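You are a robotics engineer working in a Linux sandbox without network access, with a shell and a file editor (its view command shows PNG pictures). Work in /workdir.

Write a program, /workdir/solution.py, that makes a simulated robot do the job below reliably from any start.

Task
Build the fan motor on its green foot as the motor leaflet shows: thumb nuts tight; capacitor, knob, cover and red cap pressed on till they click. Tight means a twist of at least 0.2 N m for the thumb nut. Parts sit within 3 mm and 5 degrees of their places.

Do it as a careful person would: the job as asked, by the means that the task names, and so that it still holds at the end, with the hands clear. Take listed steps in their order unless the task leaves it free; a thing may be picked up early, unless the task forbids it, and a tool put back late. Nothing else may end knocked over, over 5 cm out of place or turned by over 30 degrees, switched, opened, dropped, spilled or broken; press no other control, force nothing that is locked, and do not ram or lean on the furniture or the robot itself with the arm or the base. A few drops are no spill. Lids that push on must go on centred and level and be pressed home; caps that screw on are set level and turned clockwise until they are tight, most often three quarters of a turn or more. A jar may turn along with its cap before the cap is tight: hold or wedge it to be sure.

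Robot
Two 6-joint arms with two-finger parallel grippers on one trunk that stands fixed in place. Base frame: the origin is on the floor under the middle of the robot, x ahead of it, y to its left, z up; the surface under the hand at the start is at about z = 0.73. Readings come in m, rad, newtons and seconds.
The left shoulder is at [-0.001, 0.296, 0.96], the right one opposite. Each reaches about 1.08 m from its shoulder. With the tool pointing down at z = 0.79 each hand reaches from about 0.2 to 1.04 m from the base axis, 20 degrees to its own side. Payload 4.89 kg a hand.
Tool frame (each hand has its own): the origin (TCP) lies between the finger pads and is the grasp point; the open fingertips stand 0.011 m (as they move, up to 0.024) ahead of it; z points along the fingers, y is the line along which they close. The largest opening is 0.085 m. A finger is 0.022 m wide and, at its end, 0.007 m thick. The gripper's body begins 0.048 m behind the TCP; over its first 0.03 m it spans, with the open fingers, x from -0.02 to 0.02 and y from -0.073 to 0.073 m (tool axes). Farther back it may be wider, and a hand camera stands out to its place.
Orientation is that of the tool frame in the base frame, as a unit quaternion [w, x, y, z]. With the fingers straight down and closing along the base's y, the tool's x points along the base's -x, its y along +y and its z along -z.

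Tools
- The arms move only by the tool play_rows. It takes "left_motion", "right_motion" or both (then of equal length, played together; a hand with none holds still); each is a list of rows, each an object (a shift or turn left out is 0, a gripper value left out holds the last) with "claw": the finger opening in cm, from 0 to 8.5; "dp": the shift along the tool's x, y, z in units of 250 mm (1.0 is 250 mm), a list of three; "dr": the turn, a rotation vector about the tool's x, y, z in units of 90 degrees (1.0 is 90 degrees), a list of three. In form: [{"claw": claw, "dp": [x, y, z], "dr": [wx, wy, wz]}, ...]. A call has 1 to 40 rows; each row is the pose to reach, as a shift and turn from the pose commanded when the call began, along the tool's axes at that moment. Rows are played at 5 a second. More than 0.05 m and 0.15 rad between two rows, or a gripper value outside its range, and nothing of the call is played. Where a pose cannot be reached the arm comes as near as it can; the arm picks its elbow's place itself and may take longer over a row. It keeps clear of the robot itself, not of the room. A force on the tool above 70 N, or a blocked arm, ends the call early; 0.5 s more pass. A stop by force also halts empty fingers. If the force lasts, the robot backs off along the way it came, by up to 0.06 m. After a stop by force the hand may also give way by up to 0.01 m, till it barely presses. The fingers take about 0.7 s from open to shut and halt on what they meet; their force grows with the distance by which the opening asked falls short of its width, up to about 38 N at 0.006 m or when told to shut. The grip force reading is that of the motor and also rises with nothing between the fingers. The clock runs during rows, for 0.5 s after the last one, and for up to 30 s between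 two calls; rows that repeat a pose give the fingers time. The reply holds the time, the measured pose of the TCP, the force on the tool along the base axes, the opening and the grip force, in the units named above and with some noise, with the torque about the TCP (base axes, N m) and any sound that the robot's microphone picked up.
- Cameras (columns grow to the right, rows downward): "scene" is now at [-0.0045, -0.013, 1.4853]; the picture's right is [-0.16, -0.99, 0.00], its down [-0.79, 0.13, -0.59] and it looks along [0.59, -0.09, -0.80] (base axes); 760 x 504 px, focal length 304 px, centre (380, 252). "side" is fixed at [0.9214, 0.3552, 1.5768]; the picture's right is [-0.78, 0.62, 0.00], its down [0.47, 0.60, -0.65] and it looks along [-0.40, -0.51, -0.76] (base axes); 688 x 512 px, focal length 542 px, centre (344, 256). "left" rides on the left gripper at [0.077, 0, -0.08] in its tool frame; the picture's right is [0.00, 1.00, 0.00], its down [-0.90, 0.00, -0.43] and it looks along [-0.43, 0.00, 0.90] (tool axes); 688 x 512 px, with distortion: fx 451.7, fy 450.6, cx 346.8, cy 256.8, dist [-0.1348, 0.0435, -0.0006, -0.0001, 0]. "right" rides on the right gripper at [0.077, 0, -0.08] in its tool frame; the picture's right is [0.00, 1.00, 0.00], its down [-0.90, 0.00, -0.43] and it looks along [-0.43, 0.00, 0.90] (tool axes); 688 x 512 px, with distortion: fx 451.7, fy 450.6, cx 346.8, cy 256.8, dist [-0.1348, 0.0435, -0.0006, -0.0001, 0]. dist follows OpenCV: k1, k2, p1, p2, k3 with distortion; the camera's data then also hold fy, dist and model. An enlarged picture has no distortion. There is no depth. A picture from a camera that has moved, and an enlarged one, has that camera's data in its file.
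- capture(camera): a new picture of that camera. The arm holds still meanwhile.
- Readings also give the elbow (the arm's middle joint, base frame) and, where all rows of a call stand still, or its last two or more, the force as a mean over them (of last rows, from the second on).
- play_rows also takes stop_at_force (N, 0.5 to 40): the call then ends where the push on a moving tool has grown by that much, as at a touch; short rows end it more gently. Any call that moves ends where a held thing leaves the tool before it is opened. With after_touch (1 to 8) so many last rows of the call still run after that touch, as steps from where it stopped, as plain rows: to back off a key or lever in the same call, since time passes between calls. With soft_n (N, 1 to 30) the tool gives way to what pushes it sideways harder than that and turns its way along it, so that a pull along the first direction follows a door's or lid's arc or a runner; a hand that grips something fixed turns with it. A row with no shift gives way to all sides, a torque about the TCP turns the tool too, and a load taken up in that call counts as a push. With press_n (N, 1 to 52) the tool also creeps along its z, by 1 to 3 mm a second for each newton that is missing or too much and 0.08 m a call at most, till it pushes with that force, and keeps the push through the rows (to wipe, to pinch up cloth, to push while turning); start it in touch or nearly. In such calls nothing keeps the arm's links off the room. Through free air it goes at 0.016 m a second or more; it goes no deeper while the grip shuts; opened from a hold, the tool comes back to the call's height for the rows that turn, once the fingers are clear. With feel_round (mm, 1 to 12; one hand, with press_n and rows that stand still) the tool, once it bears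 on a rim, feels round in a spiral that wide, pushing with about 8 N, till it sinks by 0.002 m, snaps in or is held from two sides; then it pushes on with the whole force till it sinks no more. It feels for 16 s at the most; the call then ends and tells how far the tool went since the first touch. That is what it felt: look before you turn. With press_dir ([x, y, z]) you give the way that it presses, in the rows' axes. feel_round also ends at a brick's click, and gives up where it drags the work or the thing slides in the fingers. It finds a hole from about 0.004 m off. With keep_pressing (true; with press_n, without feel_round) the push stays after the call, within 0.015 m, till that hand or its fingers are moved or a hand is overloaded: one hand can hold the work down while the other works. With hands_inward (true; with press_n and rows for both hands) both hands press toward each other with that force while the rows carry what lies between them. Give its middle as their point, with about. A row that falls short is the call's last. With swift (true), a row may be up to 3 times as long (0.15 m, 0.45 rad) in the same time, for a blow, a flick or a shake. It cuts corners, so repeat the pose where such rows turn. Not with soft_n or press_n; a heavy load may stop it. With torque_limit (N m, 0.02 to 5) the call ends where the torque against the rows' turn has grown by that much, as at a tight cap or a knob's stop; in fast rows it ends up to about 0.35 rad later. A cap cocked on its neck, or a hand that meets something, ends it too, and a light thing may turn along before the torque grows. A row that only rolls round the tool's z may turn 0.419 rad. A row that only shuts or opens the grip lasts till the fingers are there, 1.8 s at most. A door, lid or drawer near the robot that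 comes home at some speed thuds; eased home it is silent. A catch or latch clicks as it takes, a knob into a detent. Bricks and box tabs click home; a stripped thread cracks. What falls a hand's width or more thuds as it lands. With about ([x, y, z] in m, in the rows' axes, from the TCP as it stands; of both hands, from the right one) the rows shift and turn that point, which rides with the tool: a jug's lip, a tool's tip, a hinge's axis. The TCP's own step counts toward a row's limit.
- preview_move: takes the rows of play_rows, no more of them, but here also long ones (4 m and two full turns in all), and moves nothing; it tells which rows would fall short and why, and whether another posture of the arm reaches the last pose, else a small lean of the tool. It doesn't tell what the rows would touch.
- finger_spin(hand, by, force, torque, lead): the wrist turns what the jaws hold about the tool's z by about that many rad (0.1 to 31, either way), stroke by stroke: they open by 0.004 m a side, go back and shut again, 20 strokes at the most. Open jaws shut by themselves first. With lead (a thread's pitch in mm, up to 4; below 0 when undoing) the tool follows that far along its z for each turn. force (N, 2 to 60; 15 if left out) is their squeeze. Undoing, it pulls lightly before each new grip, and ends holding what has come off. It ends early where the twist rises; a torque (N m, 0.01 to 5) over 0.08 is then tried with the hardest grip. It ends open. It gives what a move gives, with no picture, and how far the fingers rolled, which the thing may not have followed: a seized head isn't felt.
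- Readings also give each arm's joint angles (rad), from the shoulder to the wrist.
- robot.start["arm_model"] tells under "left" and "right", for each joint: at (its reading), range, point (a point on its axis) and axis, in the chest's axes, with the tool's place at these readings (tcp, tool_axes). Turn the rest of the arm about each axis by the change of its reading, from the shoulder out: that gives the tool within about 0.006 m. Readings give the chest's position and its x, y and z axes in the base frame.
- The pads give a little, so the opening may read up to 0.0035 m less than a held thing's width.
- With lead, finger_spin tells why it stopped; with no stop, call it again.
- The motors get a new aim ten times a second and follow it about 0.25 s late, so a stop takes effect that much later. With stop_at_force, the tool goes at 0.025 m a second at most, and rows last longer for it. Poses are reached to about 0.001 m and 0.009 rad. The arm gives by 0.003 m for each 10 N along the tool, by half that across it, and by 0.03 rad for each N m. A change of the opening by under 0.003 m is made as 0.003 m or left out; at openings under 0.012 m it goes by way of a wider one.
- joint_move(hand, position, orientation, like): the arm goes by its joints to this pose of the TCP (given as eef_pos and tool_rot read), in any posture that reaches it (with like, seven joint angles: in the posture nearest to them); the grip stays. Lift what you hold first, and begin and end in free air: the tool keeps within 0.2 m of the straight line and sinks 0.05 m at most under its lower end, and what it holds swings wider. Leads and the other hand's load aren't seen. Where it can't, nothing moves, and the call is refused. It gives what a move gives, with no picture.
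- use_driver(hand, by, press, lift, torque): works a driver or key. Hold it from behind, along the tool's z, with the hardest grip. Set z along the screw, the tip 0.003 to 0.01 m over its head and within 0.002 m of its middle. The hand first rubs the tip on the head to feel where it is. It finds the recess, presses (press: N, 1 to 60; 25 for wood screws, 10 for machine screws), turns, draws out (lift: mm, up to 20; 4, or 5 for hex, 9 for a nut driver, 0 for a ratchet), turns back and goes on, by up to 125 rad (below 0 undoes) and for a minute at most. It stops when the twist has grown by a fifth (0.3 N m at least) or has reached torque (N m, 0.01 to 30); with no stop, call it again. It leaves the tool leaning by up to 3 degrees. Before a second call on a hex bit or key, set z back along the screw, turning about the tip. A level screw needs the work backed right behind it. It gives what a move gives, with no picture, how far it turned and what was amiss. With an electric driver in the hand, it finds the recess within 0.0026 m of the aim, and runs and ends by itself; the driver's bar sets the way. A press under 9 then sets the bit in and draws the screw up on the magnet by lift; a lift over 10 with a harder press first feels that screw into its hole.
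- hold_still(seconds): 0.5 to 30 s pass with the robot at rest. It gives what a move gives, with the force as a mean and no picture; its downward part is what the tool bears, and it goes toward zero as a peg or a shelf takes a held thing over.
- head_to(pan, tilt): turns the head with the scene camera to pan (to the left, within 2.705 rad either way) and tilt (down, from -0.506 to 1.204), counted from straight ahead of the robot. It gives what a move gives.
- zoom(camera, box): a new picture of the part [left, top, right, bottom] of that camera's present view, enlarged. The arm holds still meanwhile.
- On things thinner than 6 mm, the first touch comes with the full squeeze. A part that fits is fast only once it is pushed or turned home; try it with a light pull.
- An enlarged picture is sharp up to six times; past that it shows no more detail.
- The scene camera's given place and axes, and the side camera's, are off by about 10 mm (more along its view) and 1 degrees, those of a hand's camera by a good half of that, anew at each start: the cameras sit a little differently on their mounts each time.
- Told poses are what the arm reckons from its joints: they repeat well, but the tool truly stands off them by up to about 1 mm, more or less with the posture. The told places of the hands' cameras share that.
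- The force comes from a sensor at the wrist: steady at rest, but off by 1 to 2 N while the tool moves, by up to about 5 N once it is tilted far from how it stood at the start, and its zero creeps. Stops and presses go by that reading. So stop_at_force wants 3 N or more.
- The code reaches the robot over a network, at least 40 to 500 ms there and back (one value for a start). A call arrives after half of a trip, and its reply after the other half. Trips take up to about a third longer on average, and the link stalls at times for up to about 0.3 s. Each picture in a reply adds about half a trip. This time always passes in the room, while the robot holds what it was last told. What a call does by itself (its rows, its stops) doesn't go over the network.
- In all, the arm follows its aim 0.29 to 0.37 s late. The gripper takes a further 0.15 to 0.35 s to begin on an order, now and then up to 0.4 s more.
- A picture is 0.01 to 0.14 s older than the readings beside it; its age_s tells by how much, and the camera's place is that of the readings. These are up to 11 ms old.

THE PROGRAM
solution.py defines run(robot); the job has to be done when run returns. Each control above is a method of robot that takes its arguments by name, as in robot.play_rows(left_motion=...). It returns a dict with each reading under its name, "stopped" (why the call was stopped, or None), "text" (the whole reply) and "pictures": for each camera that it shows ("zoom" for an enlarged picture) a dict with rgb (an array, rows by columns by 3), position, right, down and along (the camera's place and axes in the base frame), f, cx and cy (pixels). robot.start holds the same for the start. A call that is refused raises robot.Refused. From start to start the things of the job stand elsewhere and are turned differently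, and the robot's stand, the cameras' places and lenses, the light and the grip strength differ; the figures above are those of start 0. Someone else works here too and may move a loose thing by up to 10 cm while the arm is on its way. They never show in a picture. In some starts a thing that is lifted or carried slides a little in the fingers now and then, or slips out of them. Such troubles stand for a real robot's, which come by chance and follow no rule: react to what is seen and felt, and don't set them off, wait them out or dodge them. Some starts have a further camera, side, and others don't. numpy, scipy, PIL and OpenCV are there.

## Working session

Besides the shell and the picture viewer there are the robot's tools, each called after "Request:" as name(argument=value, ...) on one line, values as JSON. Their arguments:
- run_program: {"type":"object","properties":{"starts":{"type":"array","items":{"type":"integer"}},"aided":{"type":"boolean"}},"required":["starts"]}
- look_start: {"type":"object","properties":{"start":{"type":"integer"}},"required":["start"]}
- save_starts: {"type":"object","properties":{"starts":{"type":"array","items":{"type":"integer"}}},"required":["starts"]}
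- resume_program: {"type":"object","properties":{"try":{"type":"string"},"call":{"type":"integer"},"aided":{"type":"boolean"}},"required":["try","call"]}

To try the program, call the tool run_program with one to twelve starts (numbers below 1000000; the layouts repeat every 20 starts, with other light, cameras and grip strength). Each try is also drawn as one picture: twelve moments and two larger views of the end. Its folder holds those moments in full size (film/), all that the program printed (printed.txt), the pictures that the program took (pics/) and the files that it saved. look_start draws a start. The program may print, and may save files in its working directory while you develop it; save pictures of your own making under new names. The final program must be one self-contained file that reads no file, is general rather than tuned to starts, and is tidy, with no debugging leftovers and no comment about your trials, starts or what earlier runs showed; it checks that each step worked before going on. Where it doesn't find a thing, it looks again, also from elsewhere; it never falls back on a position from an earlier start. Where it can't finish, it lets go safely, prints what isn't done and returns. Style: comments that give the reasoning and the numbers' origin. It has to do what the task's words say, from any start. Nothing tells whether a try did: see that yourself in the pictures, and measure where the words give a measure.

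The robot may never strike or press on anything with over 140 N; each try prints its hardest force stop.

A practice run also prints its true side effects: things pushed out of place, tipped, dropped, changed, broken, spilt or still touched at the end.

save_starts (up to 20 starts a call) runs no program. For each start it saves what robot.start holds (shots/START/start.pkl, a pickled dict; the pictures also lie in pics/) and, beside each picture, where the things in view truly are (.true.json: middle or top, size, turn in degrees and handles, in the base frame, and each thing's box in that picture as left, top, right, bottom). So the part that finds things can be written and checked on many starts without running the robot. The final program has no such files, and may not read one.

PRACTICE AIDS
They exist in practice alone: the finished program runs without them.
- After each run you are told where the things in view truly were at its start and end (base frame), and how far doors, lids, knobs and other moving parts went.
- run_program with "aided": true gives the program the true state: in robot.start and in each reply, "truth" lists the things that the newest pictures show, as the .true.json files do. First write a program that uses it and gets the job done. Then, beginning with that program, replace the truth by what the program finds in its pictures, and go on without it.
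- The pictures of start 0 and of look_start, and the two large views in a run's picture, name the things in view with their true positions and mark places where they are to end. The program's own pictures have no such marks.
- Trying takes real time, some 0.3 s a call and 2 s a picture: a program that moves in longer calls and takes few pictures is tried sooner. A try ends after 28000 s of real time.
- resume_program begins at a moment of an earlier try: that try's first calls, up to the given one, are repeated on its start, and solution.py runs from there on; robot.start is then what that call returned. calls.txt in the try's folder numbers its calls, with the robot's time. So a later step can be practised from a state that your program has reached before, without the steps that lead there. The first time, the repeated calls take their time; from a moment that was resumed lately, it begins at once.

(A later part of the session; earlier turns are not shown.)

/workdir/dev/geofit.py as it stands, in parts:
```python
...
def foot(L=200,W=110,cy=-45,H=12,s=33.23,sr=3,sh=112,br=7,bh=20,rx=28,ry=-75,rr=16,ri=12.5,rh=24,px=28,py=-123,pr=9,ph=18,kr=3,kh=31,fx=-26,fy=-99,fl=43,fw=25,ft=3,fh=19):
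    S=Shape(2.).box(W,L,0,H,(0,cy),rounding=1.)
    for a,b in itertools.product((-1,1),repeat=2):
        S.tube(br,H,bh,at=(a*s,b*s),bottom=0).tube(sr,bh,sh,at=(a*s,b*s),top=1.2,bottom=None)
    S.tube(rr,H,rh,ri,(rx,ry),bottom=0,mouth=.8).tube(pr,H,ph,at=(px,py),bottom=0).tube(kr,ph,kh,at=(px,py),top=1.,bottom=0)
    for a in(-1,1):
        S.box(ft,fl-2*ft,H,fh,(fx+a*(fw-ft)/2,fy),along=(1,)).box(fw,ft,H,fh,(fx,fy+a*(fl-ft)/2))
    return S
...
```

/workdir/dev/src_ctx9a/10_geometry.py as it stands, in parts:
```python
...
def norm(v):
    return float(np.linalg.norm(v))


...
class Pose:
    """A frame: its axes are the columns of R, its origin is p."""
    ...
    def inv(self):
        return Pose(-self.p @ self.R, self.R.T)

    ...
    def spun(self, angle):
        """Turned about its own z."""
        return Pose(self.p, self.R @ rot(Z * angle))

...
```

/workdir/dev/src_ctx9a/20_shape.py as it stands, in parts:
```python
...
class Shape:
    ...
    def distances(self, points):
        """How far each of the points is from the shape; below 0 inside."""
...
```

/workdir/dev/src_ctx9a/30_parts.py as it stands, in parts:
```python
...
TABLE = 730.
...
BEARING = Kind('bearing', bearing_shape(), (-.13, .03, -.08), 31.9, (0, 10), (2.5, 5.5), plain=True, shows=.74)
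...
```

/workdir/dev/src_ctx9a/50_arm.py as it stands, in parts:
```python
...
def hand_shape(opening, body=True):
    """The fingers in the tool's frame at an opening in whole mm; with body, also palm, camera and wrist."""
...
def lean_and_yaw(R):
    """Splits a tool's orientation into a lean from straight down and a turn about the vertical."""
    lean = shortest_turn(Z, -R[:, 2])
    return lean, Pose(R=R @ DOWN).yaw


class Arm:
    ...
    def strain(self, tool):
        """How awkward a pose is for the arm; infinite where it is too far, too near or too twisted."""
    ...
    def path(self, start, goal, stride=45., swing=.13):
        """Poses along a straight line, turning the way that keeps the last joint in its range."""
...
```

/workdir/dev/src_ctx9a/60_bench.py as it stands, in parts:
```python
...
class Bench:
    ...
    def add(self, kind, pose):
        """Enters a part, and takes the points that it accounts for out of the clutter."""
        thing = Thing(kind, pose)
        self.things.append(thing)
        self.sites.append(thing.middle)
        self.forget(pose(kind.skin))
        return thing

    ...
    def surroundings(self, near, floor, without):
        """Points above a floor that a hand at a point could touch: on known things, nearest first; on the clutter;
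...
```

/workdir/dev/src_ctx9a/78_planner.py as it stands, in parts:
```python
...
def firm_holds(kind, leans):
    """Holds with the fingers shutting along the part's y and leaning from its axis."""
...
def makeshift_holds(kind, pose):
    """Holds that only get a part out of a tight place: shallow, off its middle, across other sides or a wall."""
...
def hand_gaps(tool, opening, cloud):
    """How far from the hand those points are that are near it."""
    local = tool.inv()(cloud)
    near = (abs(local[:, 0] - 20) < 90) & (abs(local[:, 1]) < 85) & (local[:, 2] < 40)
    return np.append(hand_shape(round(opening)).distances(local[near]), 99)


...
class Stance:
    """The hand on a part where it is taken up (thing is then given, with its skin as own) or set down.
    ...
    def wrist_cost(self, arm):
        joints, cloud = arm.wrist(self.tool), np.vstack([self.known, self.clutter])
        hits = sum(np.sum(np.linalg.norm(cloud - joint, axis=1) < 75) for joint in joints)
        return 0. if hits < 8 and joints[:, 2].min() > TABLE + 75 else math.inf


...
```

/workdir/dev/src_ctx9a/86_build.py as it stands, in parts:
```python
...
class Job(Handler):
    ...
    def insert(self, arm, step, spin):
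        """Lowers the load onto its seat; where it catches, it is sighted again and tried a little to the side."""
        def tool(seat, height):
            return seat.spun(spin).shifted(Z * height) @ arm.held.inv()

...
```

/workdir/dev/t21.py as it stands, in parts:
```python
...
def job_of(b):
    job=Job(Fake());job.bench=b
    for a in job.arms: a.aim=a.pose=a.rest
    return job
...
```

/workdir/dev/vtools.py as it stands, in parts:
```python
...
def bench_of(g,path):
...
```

```bash
cd /workdir; dev/lg 28.48 "PLAN build bearing" 120 | cut -c1-200; ls runs/028_start48/film runs/028_start72/film
```

```text
PLAN build bearing left lean -0 width 31.9 cost 0.15 tip 5.5 crowd 0.00 1.55 doubt 0.0
    take [ 354.4  -152.19  770.33] lean [-0.  0.] yaw -45.0 
    put [410.43  89.41 790.59] lean [-0. -0.] yaw -15.3
hover: merit 1.13 colour 1.00 flip [189] moved [ 0.7   0.62 -0.1 ] [ 355.1  -151.57  741.02] lean [0.04 0.04] yaw -0.0
at grasp: err [ 0.06 -0.07  0.19]
AIM off left [ 2.51 -0.62  1.56] [-3.14 -1.68  0.56]
SETBACK the bearing is not in the fingers
dump 3 round
examine bearing 4 [411.02  88.17 770.83] [(-9, 0.03, '[409.28 101.51 778.93]', 73), (-13, 0.04, '[401.66  88.75 778.18]', 72), (-99, 0.04, '[410.77  88.86 758.82]', 24)]
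dump 4 round
dump 5 round
examine bearing 4 [327.41 -27.54 846.81] [(-32, 0.03, '[342.38 -13.42 832.53]', 89), (-35, 0.03, '[344.01 -12.   829.63]', 85), (-59, 0.08, '[316.23 -27.51 879.75]', 88)]
PLAN stage bearing left lean -36 width 31.9 cost 0.62 tip 8.4 crowd 0.00 0.01 doubt 0.0
    take [ 232.06 -307.89  757.69] lean [-30.76  17.76] yaw -120.0 
    put [535.85  97.19 757.69] lean [-30.76 -17.76] yaw -60.0
hover: merit 1.12 colour 1.00 flip [153] moved [ 0.72 -1.15  0.16] [ 228.63 -316.23  730.16] lean [-0.03  0.03] yaw -0.0
at grasp: err [ 0.18 -0.53 -0.13]
in hand: merit 1.15 [1.15 0.82 1.03 0.78 0.78 0.57] shift [-0.17 -0.03 -0.25] turn [-0.04 -0.04  0.17]
dump 6 round
examine bearing 4 [541.07  89.89 735.52] [(415, 0.87, '[540.32  89.9  735.31]', 0), (413, 0.87, '[540.31  89.9  735.3 ]', 0), (413, 0.87, '[540.31  89.9  735.3 ]', 0)]
PLAN build bearing left lean -0 width 31.9 cost 0.15 tip 5.5 crowd 0.00 1.55 doubt 0.0
    take [540.32  89.9  759.22] lean [-0.  0.] yaw -37.5 
    put [410.43  89.41 790.59] lean [-0. -0.] yaw -15.3
hover: merit 1.12 colour 0.98 flip [193] moved [ 1.21 -0.08  0.07] [541.53  89.82 730.07] lean [-0.  0.] yaw 82.5
at grasp: err [-0.25 -0.28 -0.57]
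in hand: merit 1.16 [1.16 1.02 1.02 1.02 0.63 0.28] shift [ 0.57  0.   -0.23] turn [ 0.01 -0.11  0.  ]
foot: support 0.52 shift [0.09 0.64 0.11] now [410.52  90.05 730.28] lean [-0. -0.] yaw -0.2
mate: support 0.58 top moved [-0.    0.25  0.14] off [-0.    0.25 18.54]
down [0. 0.]: height 0.03 off [0.61 0.73] force [ 0.1 -1.2  0.9]
after: merit 1.19 rel. seat [ 0.95 -0.61 -0.27] tilt 0.4
== state 2 after call 308 t=461.7 real 1262 cpu 289 279 199
PLAN build stator right lean -0 width 81.2 cost 0.15 tip 20.0 crowd 0.00 0.00 doubt 0.0
    take [263.58 274.16 762.57] lean [-0.  0.] yaw 95.6 
    put [410.52  90.05 800.95] lean [-0. -0.] yaw -0.2
hover: merit 1.01 colour 1.00 flip [203] moved [ 0.5  -0.61  0.37] [264.08 273.55 730.37] lean [ 0.14 -0.  ] yaw 5.6
at grasp: err [-1.06  0.29 -0.49]
in hand: merit 1.00 [1.   0.59 0.65 0.58 0.61 0.61 0.57 0.93 0.47 0.93 0.93 0.53] shift [0.18 0.03 1.94] turn [-0.04  0.57 -0.21]
foot: support 0.49 shift [ 0.06 -0.3   0.35] now [410.58  89.75 730.63] lean [-0. -0.] yaw -0.3
down [0. 0.]: height 0.19 off [0.27 0.27] force [-0.4 -1.3 -5. ]
after: merit 1.08 rel. seat [-0.29 -0.01 -0.18] tilt 0.2
== state 3 after call 333 t=498.3 real 1306 cpu 290 279 199
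PLAN build rotor right lean -56 width 11.8 cost 0.98 tip 75.1 crowd 0.34 0.18 doubt 0.0
    take [601.08 125.48 762.71] lean [36.63  1.42] yaw -62.1 
    put [402.5   81.75 841.51] lean [ 39.49 -39.91] yaw 44.7
hover: merit 0.76 colour 0.98 flip [104] moved [ 0.36 -0.59  0.03] [568.96 207.67 751.76] lean [82.42 36.26] yaw 113.7
at grasp: err [ 0.26 -0.17  0.68]
in hand: merit 0.65 [0.5  0.49 0.5  0.43 0.48 0.65] shift [ 2.95  0.   -0.22] turn [-0.   -0.07  0.12]
foot: support 0.50 shift [-0.48 -0.08 -0.35] now [410.1   89.67 730.28] lean [-0. -0.] yaw -0.3
mate: support 0.50 top moved [0.2  0.11 0.06] off [ 0.2   0.11 57.46]
down [0. 0.]: height 18.54 off [-0.09 -0.26] force [-1.9 -0.3 -2. ]
in hand: merit 0.81 [0.81 0.72 0.72 0.67 0.72 0.47] shift [-0.01 -0.05 -0.04] turn [ 0.01 -0.06 -0.05]
foot: support 0.53 shift [-0.19 -0.05  0.19] now [409.91  89.61 730.47] lean [-0. -0.] yaw -0.1
mate: support 0.52 top moved [0.22 0.14 0.08] off [ 0.41  0.25 57.53]
down [0. 0.]: height 0.92 off [-0.34 -0.56] force [-2.8  0.1 -1. ]
after: merit 1.23 rel. seat [-0.94 -0.4   0.09] tilt 1.0
== state 4 after call 366 t=539.4 real 1372 cpu 294 279 199
PLAN build sleeve right lean -0 width 19.6 cost 0.15 tip 5.5 crowd 0.00 0.28 doubt 0.0
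    take [193.86  43.66 760.03] lean [-0.  0.] yaw 180.0 
    put [409.91  89.61 834.5 ] lean [-0. -0.] yaw 44.9
hover: merit 1.03 colour 1.00 flip [69] moved [ 0.94 -0.27  0.02] [194.8   43.38 730.02] lean [0.   0.01] yaw -0.0
at grasp: err [-0.59 -0.23  0.01]
in hand: merit 1.04 [1.04 0.92 0.92 0.91 0.92 0.29] shift [-0.34  0.08 -0.02] turn [-0.02 -0.1  -0.  ]
foot: support 0.48 shift [0.21 0.19 0.81] now [410.12  89.8  731.28] lean [-0. -0.] yaw -0.4
mate: support 0.73 top moved [ 0.72  0.84 -0.  ] off [ 0.72  0.84 73.  ]
SETBACK the sleeve is not in the fingers
dump 7 round
examine sleeve 4 [411.5   91.45 878.75] [(-1, 0.33, '[419.79  79.65 864.48]', 74), (-8, 0.13, '[418.54  82.59 863.27]', 47), (-9, 0.2, '[421.82  79.66 875.16]', 81)]
dump 8 round
dump 9 round
examine sleeve 4 [398.27  30.15 761.69] [(150, 0.9, '[399.76  29.08 761.03]', 0), (150, 0.9, '[399.76  29.08 761.03]', 0), (149, 0.9, '[399.83  29.14 761.19]', 0)]
PLAN stage sleeve right lean -17 width 19.6 cost 0.30 tip 5.3 crowd 0.71 0.00 doubt 0.0
    take [398.04  22.65 784.46] lean [16.6  -4.45] yaw 75.0 
    put [296.67 164.23 758.69] lean [14.89 -8.59] yaw 60.0
hover: merit 0.94 colour 1.00 flip [48] moved [0.2  0.53 0.01] [399.96  29.61 755.78] lean [0. 0.] yaw 0.0
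at grasp: err [-0.02  0.28  0.69]
in hand: merit 1.02 [1.02 0.92 0.92 0.91 0.92 0.3 ] shift [-0.41 -0.04  0.02] turn [-0.03  0.    0.07]
AIM off left [ 0.42 -1.74  2.78] [ 4. -6.  0.]
dump 10 round
examine sleeve 4 [299.83 170.41 734.82] [(211, 1.03, '[299.41 169.86 735.31]', 0), (211, 1.03, '[299.41 169.9  735.36]', 0), (210, 1.03, '[299.43 169.86 735.32]', 0)]
PLAN build sleeve right lean -0 width 19.6 cost 0.15 tip 5.5 crowd 0.00 0.28 doubt 0.0
    take [299.41 169.86 760.03] lean [-0.  0.] yaw 58.6 
    put [410.12  89.8  835.31] lean [-0. -0.] yaw 44.6
AIM off right [ 2.78 -0.86 -2.46] [4. 2. 4.]
hover: merit 0.98 colour 0.96 flip [68] moved [0.17 0.14 0.02] [299.58 169.99 730.02] lean [ 0.01 -0.01] yaw 118.6
at grasp: err [ 0.45  0.37 -0.49]
in hand: merit 1.09 [1.09 0.96 0.96 0.96 0.95 0.23] shift [-0.15  0.11  0.02] turn [-0.03  0.01 -0.  ]
foot: support 0.52 shift [ 0.11 -0.16  0.12] now [410.23  89.64 731.41] lean [-0. -0.] yaw -0.3
mate: support 0.74 top moved [-0.19 -0.09 -0.04] off [ 0.53  0.75 72.96]
down [0. 0.]: height -1.61 off [0.2  0.39] force [ 0.3 -1.4  0.5]
after: merit 0.98 rel. seat [ 0.41 -0.08  0.11] tilt 0.3
== state 5 after call 509 t=745.4 real 1665 cpu 345 279 203
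dump 11 survey
stock: missing ['bearing'] 
    fan 1.01 [509.57 315.3  730.  ] lean [-0.  0.] yaw 54.0 
    silver end shield 0.87 [378.44 258.8  730.  ] lean [-0.  0.] yaw 79.4 
    knob 1.05 [ 577.59 -338.17  730.  ] lean [-0.  0.] yaw 0.0 
    cover 1.04 [ 437.47 -164.37  741.37] lean [-0.  0.] yaw 120.4 
    collar 1.03 [ 647.49 -208.11  730.  ] lean [-0.  0.] yaw 0.0 
    terminal block 0.98 [ 395.5  -361.3   729.82] lean [-0.  0.] yaw 133.6 
    capacitor 0.97 [ 564.47 -292.53  741.72] lean [-36.36 -67.12] yaw -28.4 
    thumb nut 0.92 [ 224.96 -137.91  730.  ] lean [-0.  0.] yaw -0.0 
    thumb nut 0.92 [237.21 -25.19 730.  ] lean [-0.  0.] yaw 0.0 
    thumb nut 0.88 [538.42   0.9  730.  ] lean [-0.  0.] yaw 0.0 
    red cap 0.85 [ 456.32 -100.1   739.96] lean [-0.  0.] yaw -0.0 
    thumb nut 0.85 [267.1   43.49 730.  ] lean [-0.  0.] yaw -0.0
dump 12 round
examine bearing 4 [395.59  32.17 751.63] [(543, 1.25, '[396.05  32.15 750.99]', 0), (543, 1.25, '[396.05  32.15 750.99]', 0), (540, 1.24, '[396.04  32.15 750.99]', 0)]
dump 13 round
examine bearing 4 [396.05  32.15 750.99] [(511, 1.22, '[396.1   32.12 750.8 ]', 0), (511, 1.22, '[396.1   32.12 750.8 ]', 0), (511, 1.21, '[396.11  32.12 750.82]', 0)]
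SETBACK no way was found to take the bearing
dump 14 round
examine bearing 4 [396.1   32.12 750.8 ] [(529, 1.23, '[396.13  32.22 750.87]', 0), (529, 1.23, '[396.13  32.22 750.87]', 0), (318, 0.74, '[396.13  32.22 750.87]', 0)]
SETBACK no way was found to take the bearing
dump 15 round
examine bearing 4 [396.13  32.22 750.87] [(533, 1.24, '[396.1   32.27 750.77]', 0), (533, 1.24, '[396.1   32.27 750.77]', 0), (533, 1.24, '[396.1   32.27 750.77]', 0)]
SETBACK no way was found to take the bearing
dump 16 round
examine bearing 4 [396.1   32.27 750.77] [(518, 1.21, '[396.04  32.2  750.84]', 0), (310, 0.72, '[396.04  32.21 750.85]', 0), (310, 0.72, '[396.04  32.21 750.85]', 0)]
SETBACK no way was found to take the bearing
dump 17 round
runs/028_start48/film:
00_0s.png
01_25s.png
02_69s.png
03_94s.png
04_163s.png
05_233s.png
06_318s.png
07_456s.png
08_561s.png
09_706s.png
10_980s.png
11_1069s.png

runs/028_start72/film:
00_0s.png
01_58s.png
02_100s.png
03_196s.png
04_339s.png
05_590s.png
06_830s.png
07_1183s.png
08_1463s.png
09_1830s.png
10_2150s.png
11_2623s.png
```

```bash
cd /workdir; cat dev/dv.py dev/vtools.py dev/t28.py | cut -c1-220; ls runs/028_start48/dbg | tail -30 | tr '\n' ' '
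```

```text
import sys,glob,cv2,numpy as np,os
# dv.py [run] a b c-d ... : contact sheet of dbg pictures
args=sys.argv[1:]
run=sorted(glob.glob('/workdir/runs/*'))[-1]
if args and args[0].startswith('r') and args[0][1].isdigit():
    a,_,b=args[0][1:].partition('.');run=glob.glob('/workdir/runs/%03d_start%s'%(int(a),b or '*'))[0];args=args[1:]
fs=sorted(glob.glob(run+'/dbg/*'))
if not args: print(' '.join(os.path.basename(f)[:-4] for f in fs));sys.exit()
sel=[]
for a in args:
    if a[0].isdigit():
        lo,_,hi=a.partition('-');sel+=[f for f in fs if int(lo)<=int(os.path.basename(f)[:3])<=int(hi or lo)]
    elif a[0]=='-': sel+=fs[int(a):]
    else: sel+=[f for f in fs if a in os.path.basename(f)]
cols=2 if len(sel)<=4 else 3 if len(sel)<=9 else 4
size={2:(688,512),3:(500,372),4:(380,283)}[cols]
ims=[cv2.resize(cv2.imread(f),size,interpolation=cv2.INTER_AREA) for f in sel]
while len(ims)%cols: ims.append(ims[0]*0)
cv2.imwrite('/workdir/pics/t.png',np.vstack([np.hstack(ims[i:i+cols]) for i in range(0,len(ims),cols)]))
import sys,pickle,glob,json,os,time
def load_src(*names):
    g={}
    for f in sorted(glob.glob('/workdir/src/*.py')):
        if not names or any(os.path.basename(f).startswith(n) for n in names):
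            exec(compile(open(f).read(),f,'exec'),g)
    return g
def draw(view,items,blockers=(),scale=1):
    import cv2,numpy as np
    im=cv2.resize(view.rgb,None,fx=scale,fy=scale,interpolation=cv2.INTER_CUBIC) if scale!=1 else view.rgb.copy()
    cols=[(0,255,0),(255,0,255),(0,255,255),(255,0,0),(0,0,255)]
    for k,(sh,po) in enumerate(items):
        _,px,_,_,w=view.edges(sh,po,blockers)
        for u,v in (px+.5)*scale-.5: cv2.circle(im,(int(round(u*8)),int(round(v*8))),7,cols[k%5],-1,cv2.LINE_AA,3)
    return im
def sheet(ims,name,cols=2,size=None):
    import cv2,numpy as np
    size=size or (ims[0].shape[1],ims[0].shape[0])
    ims=[cv2.resize(i,size,interpolation=cv2.INTER_AREA) for i in ims]
    while len(ims)%cols: ims.append(ims[0]*0)
    cv2.imwrite('/workdir/pics/'+name+'.png',np.vstack([np.hstack(ims[i:i+cols]) for i in range(0,len(ims),cols)])[...,::-1])
def load_views(g,path):
    out=[]
    for d in pickle.load(open(path,'rb')):
        tool=g['Pose'](*d['tool']);told=g['Pose'](*d['told'])
        v=g['View'](d['rgb'],told,d['f'],d['centre'],[(g['hand_shape'](round(d['opening']),False),tool)])
        v.told,v.tool,v.opening,v.side=told,tool,d['opening'],d['side'];out.append(v)
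    return out
def survey_of(g,r):
    M=pickle.load(open('/workdir/dev/mounts2.pkl','rb'))
    if isinstance(r,int): r=[k for k in M if k.endswith('_start%d'%r)][-1]
    S=load_views(g,'/workdir/'+r+'/survey.pkl');P=g['Pose']
    mid=(M[r]['left'][0][0]+M[r]['right'][0][0])/2;mid[2]=730
    for v in S:
        b=mid-M[r][v.side][0][0]
        v.camera=(v.told@P(*M[r][v.side][1])).shifted(b);v.blockers=[(v.blockers[0][0],v.tool.shifted(b))]
    import types,numpy as np
    foot=P(mid,M[r]['right'][0][1]);gx,gy=np.meshgrid(np.arange(-200,200,5.),np.arange(-450,250,5.));pts=foot(np.column_stack([gx.ravel(),gy.ravel(),0*gx.ravel()]))
    for side in('left','right'):
        V=[v for v in S if v.side==side];arm=types.SimpleNamespace(wood=np.median(np.vstack([g['colours_at'](v,pts) for v in V]),0))
        for v in V: v.arm=arm
    return S,foot
def topmap(pts,foot,scale=.8,low=(-280,-640),high=(420,360)):
    import cv2,numpy as np
    H,W=int((high[0]-low[0])*scale),int((high[1]-low[1])*scale)
    im=np.zeros((H,W,3),np.uint8);pts=pts[np.argsort(pts[:,2])]
    col=cv2.applyColorMap(np.uint8(np.clip(np.sqrt(np.maximum(pts[:,2:]-730,0)/280),0,1)*255),cv2.COLORMAP_TURBO)[:,0,::-1]
    r=((high[0]-(pts[:,0]-foot.p[0]))*scale).astype(int);c=((high[1]-(pts[:,1]-foot.p[1]))*scale).astype(int)
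    ok=(r>=0)&(r<H-1)&(c>=0)&(c<W-1)
    for a,b in((0,0),(0,1),(1,0),(1,1)): im[r[ok]+a,c[ok]+b]=col[ok]
    return im
NAMES={'ball bearing':'bearing','wound stator':'stator','shaft sleeve':'sleeve','dust collar':'collar','fan wheel':'fan','shaft cap':'red cap'}
def truth_of(s):
    import numpy as np
    out=[]
    for f in glob.glob(f'/workdir/shots/{s%20}/pics/*.true.json'):
        for t in json.load(open(f))['things']:
            n=NAMES.get(t['name'],t['name']);c=np.array(t['centre'])*1000
            if not any(n==m and np.linalg.norm(c-d)<5 for m,d,_ in out): out.append((n,c,t['tilt']))
    return out
def _view(g,d):
    import cv2,types
    P=g['Pose'];tool=P(*d['tool'])
    v=g['View'](cv2.imdecode(d['png'],1),P(*d['camera']),d['f'],d['centre'],[(g['hand_shape'](round(d['opening']),False),tool)],types.SimpleNamespace(wood=d['wood']))
    v.tool,v.opening=tool,d['opening'];return v
def dumped(g,path): return [_view(g,d) for d in pickle.load(open(path,'rb'))]
def shape_named(g,n):
    if isinstance(n,list): return g['Assembly']([(shape_named(g,a),g['Pose'](*b)) for a,b in n])
    return g['FOOT'] if n=='FOOT' else kind_named(g,n).shape
def kind_named(g,n): return next(k for k in g.values() if isinstance(k,g['Kind']) and k.name==n)
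def dbgv(g,path):
    d=pickle.load(open(path,'rb'));f=lambda L:[(shape_named(g,a),g['Pose'](*b)) for a,b in L]
    return _view(g,d),f(d['items']),f(d['blockers'])
def bench_of(g,path):
    st=pickle.load(open(path,'rb'));b=g['Bench']();P=g['Pose']
    b.foot=P(*st['foot']);b.clutter=st['clutter'].astype(float);b.sites=st['sites'];b.used=st['used']
    if 'board' in st: b.board=st['board'].astype(float)
    else:
        import numpy as np
        B=b.foot@P((-10.5,-287.7,0));b.board=B(np.array([p for p in g['BOARD'].skin() if p[2]>1]))
        b.clutter=b.clutter[(g['cKDTree'](b.board[:,:2]).query(b.clutter[:,:2])[0]>=12)|(b.clutter[:,2]>745)];b.drop_specks()
    for name,p,built,ex in st['things']:
        t=g['Thing'](kind_named(g,name),P(*p));t.built=built;t.examined=ex;b.things.append(t)
    return b
def rss(tag=''):
import sys;sys.path.insert(0,'dev')
from t21 import *
def top(b,at,extra=(),R=95,s=2):
    im=np.zeros((2*R*s,2*R*s,3),np.uint8)
    def put(p,c=None,r=2):
        p=p[np.argsort(p[:,2])]
        col=cv2.applyColorMap(np.uint8(np.clip(np.sqrt(np.maximum(p[:,2:]-730,0)/100),0,1)*255),cv2.COLORMAP_TURBO)[:,0,::-1] if len(p) else []
        for q,k in zip(p,col): cv2.circle(im,(int((at[1]+R-q[1])*s),int((at[0]+R-q[0])*s)),r,c or k.tolist(),-1)
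    for sk in b.skins(): put(sk,(90,90,90),1)
    put(b.clutter)
    for e in extra: put(e,(255,255,255),1)
    return im
if __name__=='__main__':
  ims=[]
  for d,i,k in [('022_start10',13,TERMINAL)]+[(f'022_start{s}',12,CAPACITOR) for s in (14,8,11,17,18,19)]+[('022_start17',4,SLEEVE)]:
    b=bench_of(G,f'runs/{d}/state_{i}.pkl');job=job_of(b);th=b.loose(k)[0];p=job.plan_building(th,STEPS[i])
    pts=p.take.tool(hand_shape(round(p.take.hold.wide)).skin(3));im=top(b,th.middle,[pts[pts[:,2]<(745 if k is not TERMINAL else 800)]])
    bl=[l.strip() for l in open(f'runs/{d}/log.txt').read().split(f'== state {i} ')[1].split('== state')[0].split('\n') if l.startswith('blocked')]
    print(d,k.name,round(p.take.crowding,2),bl);ims.append(im)
  sheet(ims,'t',4)
054_examine_bearing_1.25.jpg 055_examine_bearing_1.25.jpg 056_examine_bearing_1.22.jpg 057_examine_bearing_1.22.jpg 058_examine_bearing_1.22.jpg 059_examine_bearing_1.22.jpg 060_examine_bearing_1.23.jpg 061_examine_bearing_1.23.jpg 062_examine_bearing_1.23.jpg 063_examine_bearing_1.23.jpg 064_examine_bearing_1.24.jpg 065_examine_bearing_1.24.jpg 066_examine_bearing_1.24.jpg 067_examine_bearing_1.24.jpg 068_examine_bearing_1.21.jpg 069_examine_bearing_1.21.jpg 070_examine_bearing_1.21.jpg 071_examine_bearing_1.21.jpg 072_examine_bearing_0.74.jpg 073_examine_bearing_0.74.jpg 074_examine_bearing_0.74.jpg 075_examine_bearing_0.74.jpg 076_examine_bearing_0.71.jpg 077_examine_bearing_0.71.jpg 078_examine_bearing_0.71.jpg 079_examine_bearing_0.71.jpg 080_examine_bearing_1.23.jpg 081_examine_bearing_1.23.jpg 082_examine_bearing_1.23.jpg 083_examine_bearing_1.23.jpg 
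```

```bash
cd /workdir; python dev/dv.py r28.48 56-59; ls runs/028_start48/views runs/028_start48/dbg | head -50 | tr '\n' ' '
```

```text
runs/028_start48/dbg: 001_examine_rotor_0.67.jpg 002_examine_rotor_0.67.jpg 003_examine_rotor_0.67.jpg 004_examine_rotor_0.67.jpg 005_hover_black_end_shield_1.04.jpg 006_held_black_end_shield_1.19.jpg 007_foot_0.58.jpg 008_built_black_end_shield_0.99.jpg 009_hover_bearing_1.13.jpg 010_hover_bearing_1.12.jpg 011_held_bearing_1.15.jpg 012_examine_bearing_0.87.jpg 013_examine_bearing_0.87.jpg 014_examine_bearing_0.87.jpg 015_examine_bearing_0.87.jpg 016_hover_bearing_1.12.jpg 017_held_bearing_1.16.jpg 018_foot_0.52.jpg 019_mate.jpg 020_built_bearing_1.19.jpg 021_hover_stator_1.01.jpg 022_held_stator_1.00.jpg 023_foot_0.49.jpg 024_built_stator_1.08.jpg 025_hover_rotor_0.76.jpg 026_held_rotor_0.65.jpg 027_foot_0.50.jpg 028_mate.jpg 029_held_rotor_0.81.jpg 030_foot_0.53.jpg 031_mate.jpg 032_built_rotor_1.23.jpg 033_hover_sleeve_1.03.jpg 034_held_sleeve_1.04.jpg 035_foot_0.48.jpg 036_mate.jpg 037_examine_sleeve_0.90.jpg 038_examine_sleeve_0.90.jpg 039_examine_sleeve_0.90.jpg 040_examine_sleeve_0.90.jpg 041_hover_sleeve_0.94.jpg 042_held_sleeve_1.02.jpg 043_examine_sleeve_1.03.jpg 044_examine_sleeve_1.03.jpg 045_examine_sleeve_1.03.jpg 046_examine_sleeve_1.03.jpg 047_hover_sleeve_0.98.jpg 048_held_sleeve_1.09.jpg 049_foot_0.52.jpg 
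```

View /workdir/pics/t.png

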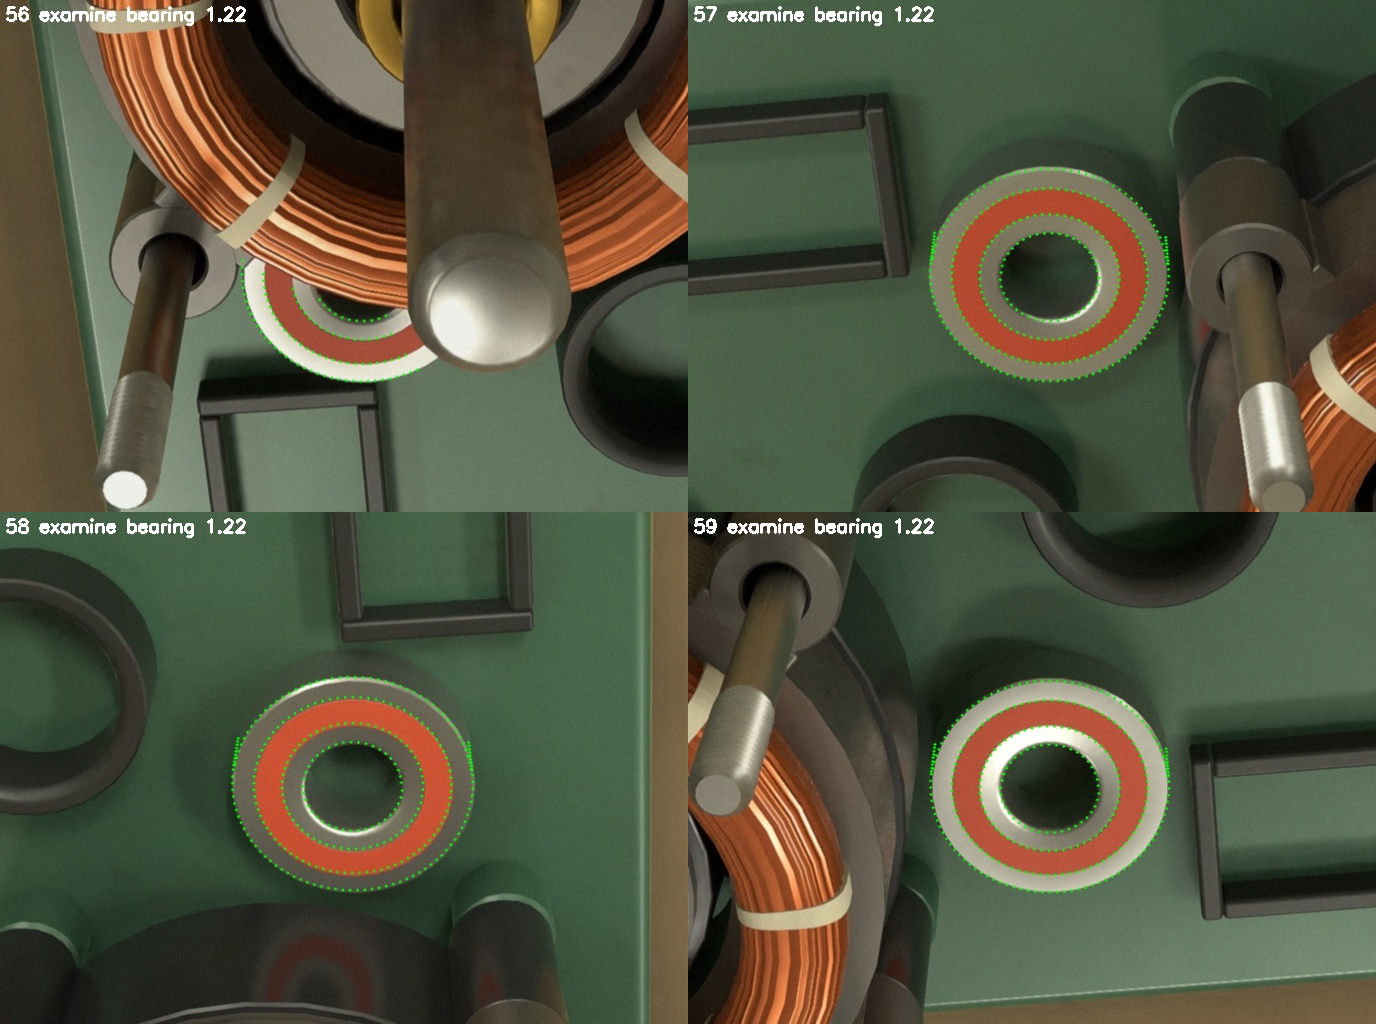

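```bash
cd /workdir; cat > dev/t44.py <<'E'
import sys;sys.path.insert(0,'dev')
from t21 import *
b=bench_of(G,'runs/028_start48/state_5.pkl');job=job_of(b)
th=b.add(BEARING,Pose((396.05,32.15,745.9)));th.examined=True
print(b.foot.p,b.foot.yaw)
own=th.pose(BEARING.skin);here=b.surroundings(th.middle,TABLE,th)
print('clutter near',np.sum(np.linalg.norm(here[1]-th.middle,axis=1)<80))
rows=[]
for name,holds in(('firm',firm_holds(BEARING,(0,.3,.62,.8,.98))),('make',makeshift_holds(BEARING,th.pose))):
  for h in holds:
    s=Stance(th.pose.spun(h.spin),h,here,th,own)
    g=hand_gaps(s.tool,h.wide,s.known).min()
    rows.append((g,name,round(math.degrees(s.tilt)),round(math.degrees(lean_and_yaw(s.tool.R)[1])),h.wide,round(h.cost,1),s))
rows.sort(key=first,reverse=True)
for r in rows[:14]:
    s=r[-1];loc=s.tool.inv()(s.known);d=hand_shape(round(s.hold.wide)).distances(loc);i=d.argmin()
    print(np.round(r[0],1),r[1:-1],'at',s.known[i]-b.foot.p,'tool',loc[i],'crowd',s.crowding,[round(s.strain(a),1) for a in job.arms],[s.wrist_cost(a) for a in job.arms])
E
python dev/t44.py
```

```text
[410.2  89.6 731.4] -0.005509586167069902
clutter near 0
-1.3 ('firm', 0, -90, 41.9, 0.1) at [  9.9 -39.3  65.6] tool [ 18.2  24.  -21.9] crowd inf [0.0, 0.3] [0.0, 0.0]
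-1.5 ('make', 40, 90, 38.9, 2.7) at [ 15.6 -63.1  27.8] tool [  9.5 -29.7  13.2] crowd inf [0.9, 0.7] [0.0, 0.0]
-1.5 ('make', 40, -90, 38.9, 1.9) at [ 15.6 -63.1  27.8] tool [-9.5 29.7 10.7] crowd inf [0.6, 0.9] [0.0, 0.0]
-1.5 ('make', 40, -90, 38.9, 2.7) at [ 15.6 -63.1  27.8] tool [-9.5 29.7 13.2] crowd inf [0.6, 0.9] [0.0, 0.0]
-1.5 ('make', 40, 90, 38.9, 1.9) at [ 15.6 -63.1  27.8] tool [  9.5 -29.7  10.7] crowd inf [0.9, 0.7] [0.0, 0.0]
-1.5 ('firm', 56, -75, 41.9, 1.1) at [  7.1 -41.2  35.4] tool [ 7.5 24.8 21. ] crowd inf [1.2, 1.3] [0.0, 0.0]
-1.5 ('make', 40, 105, 38.9, 2.0) at [  7.1 -41.2  30.6] tool [ -8.4 -24.8  21.2] crowd inf [1.0, 0.7] [0.0, 0.0]
-1.5 ('make', 40, -75, 38.9, 2.0) at [  7.1 -41.2  30.6] tool [ 8.4 24.8 21.2] crowd inf [0.6, 0.8] [0.0, 0.0]
-1.7 ('make', 20, 90, 38.9, 1.9) at [  7.1 -41.2  25.8] tool [ -9.3 -21.3  16. ] crowd inf [0.4, 0.2] [0.0, 0.0]
-1.7 ('make', 20, 90, 38.9, 2.7) at [  7.1 -41.2  25.8] tool [ -9.3 -21.3  18.5] crowd inf [0.4, 0.2] [0.0, 0.0]
-1.8 ('make', 40, 90, 38.9, 1.6) at [  7.1 -41.2  30.6] tool [ -9.  -21.3  19.6] crowd inf [0.9, 0.7] [0.0, 0.0]
-1.8 ('make', 40, -90, 38.9, 1.6) at [  7.1 -41.2  30.6] tool [ 9.  21.3 19.6] crowd inf [0.6, 0.9] [0.0, 0.0]
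-1.8 ('make', 20, 105, 38.9, 1.7) at [ 17.4 -61.4  27.8] tool [  9.2 -29.5  11.7] crowd inf [0.5, 0.2] [0.0, 0.0]
-1.8 ('make', 20, -75, 38.9, 1.7) at [ 17.4 -61.4  27.8] tool [-9.2 29.5 11.7] crowd inf [0.2, 0.3] [0.0, 0.0]
```

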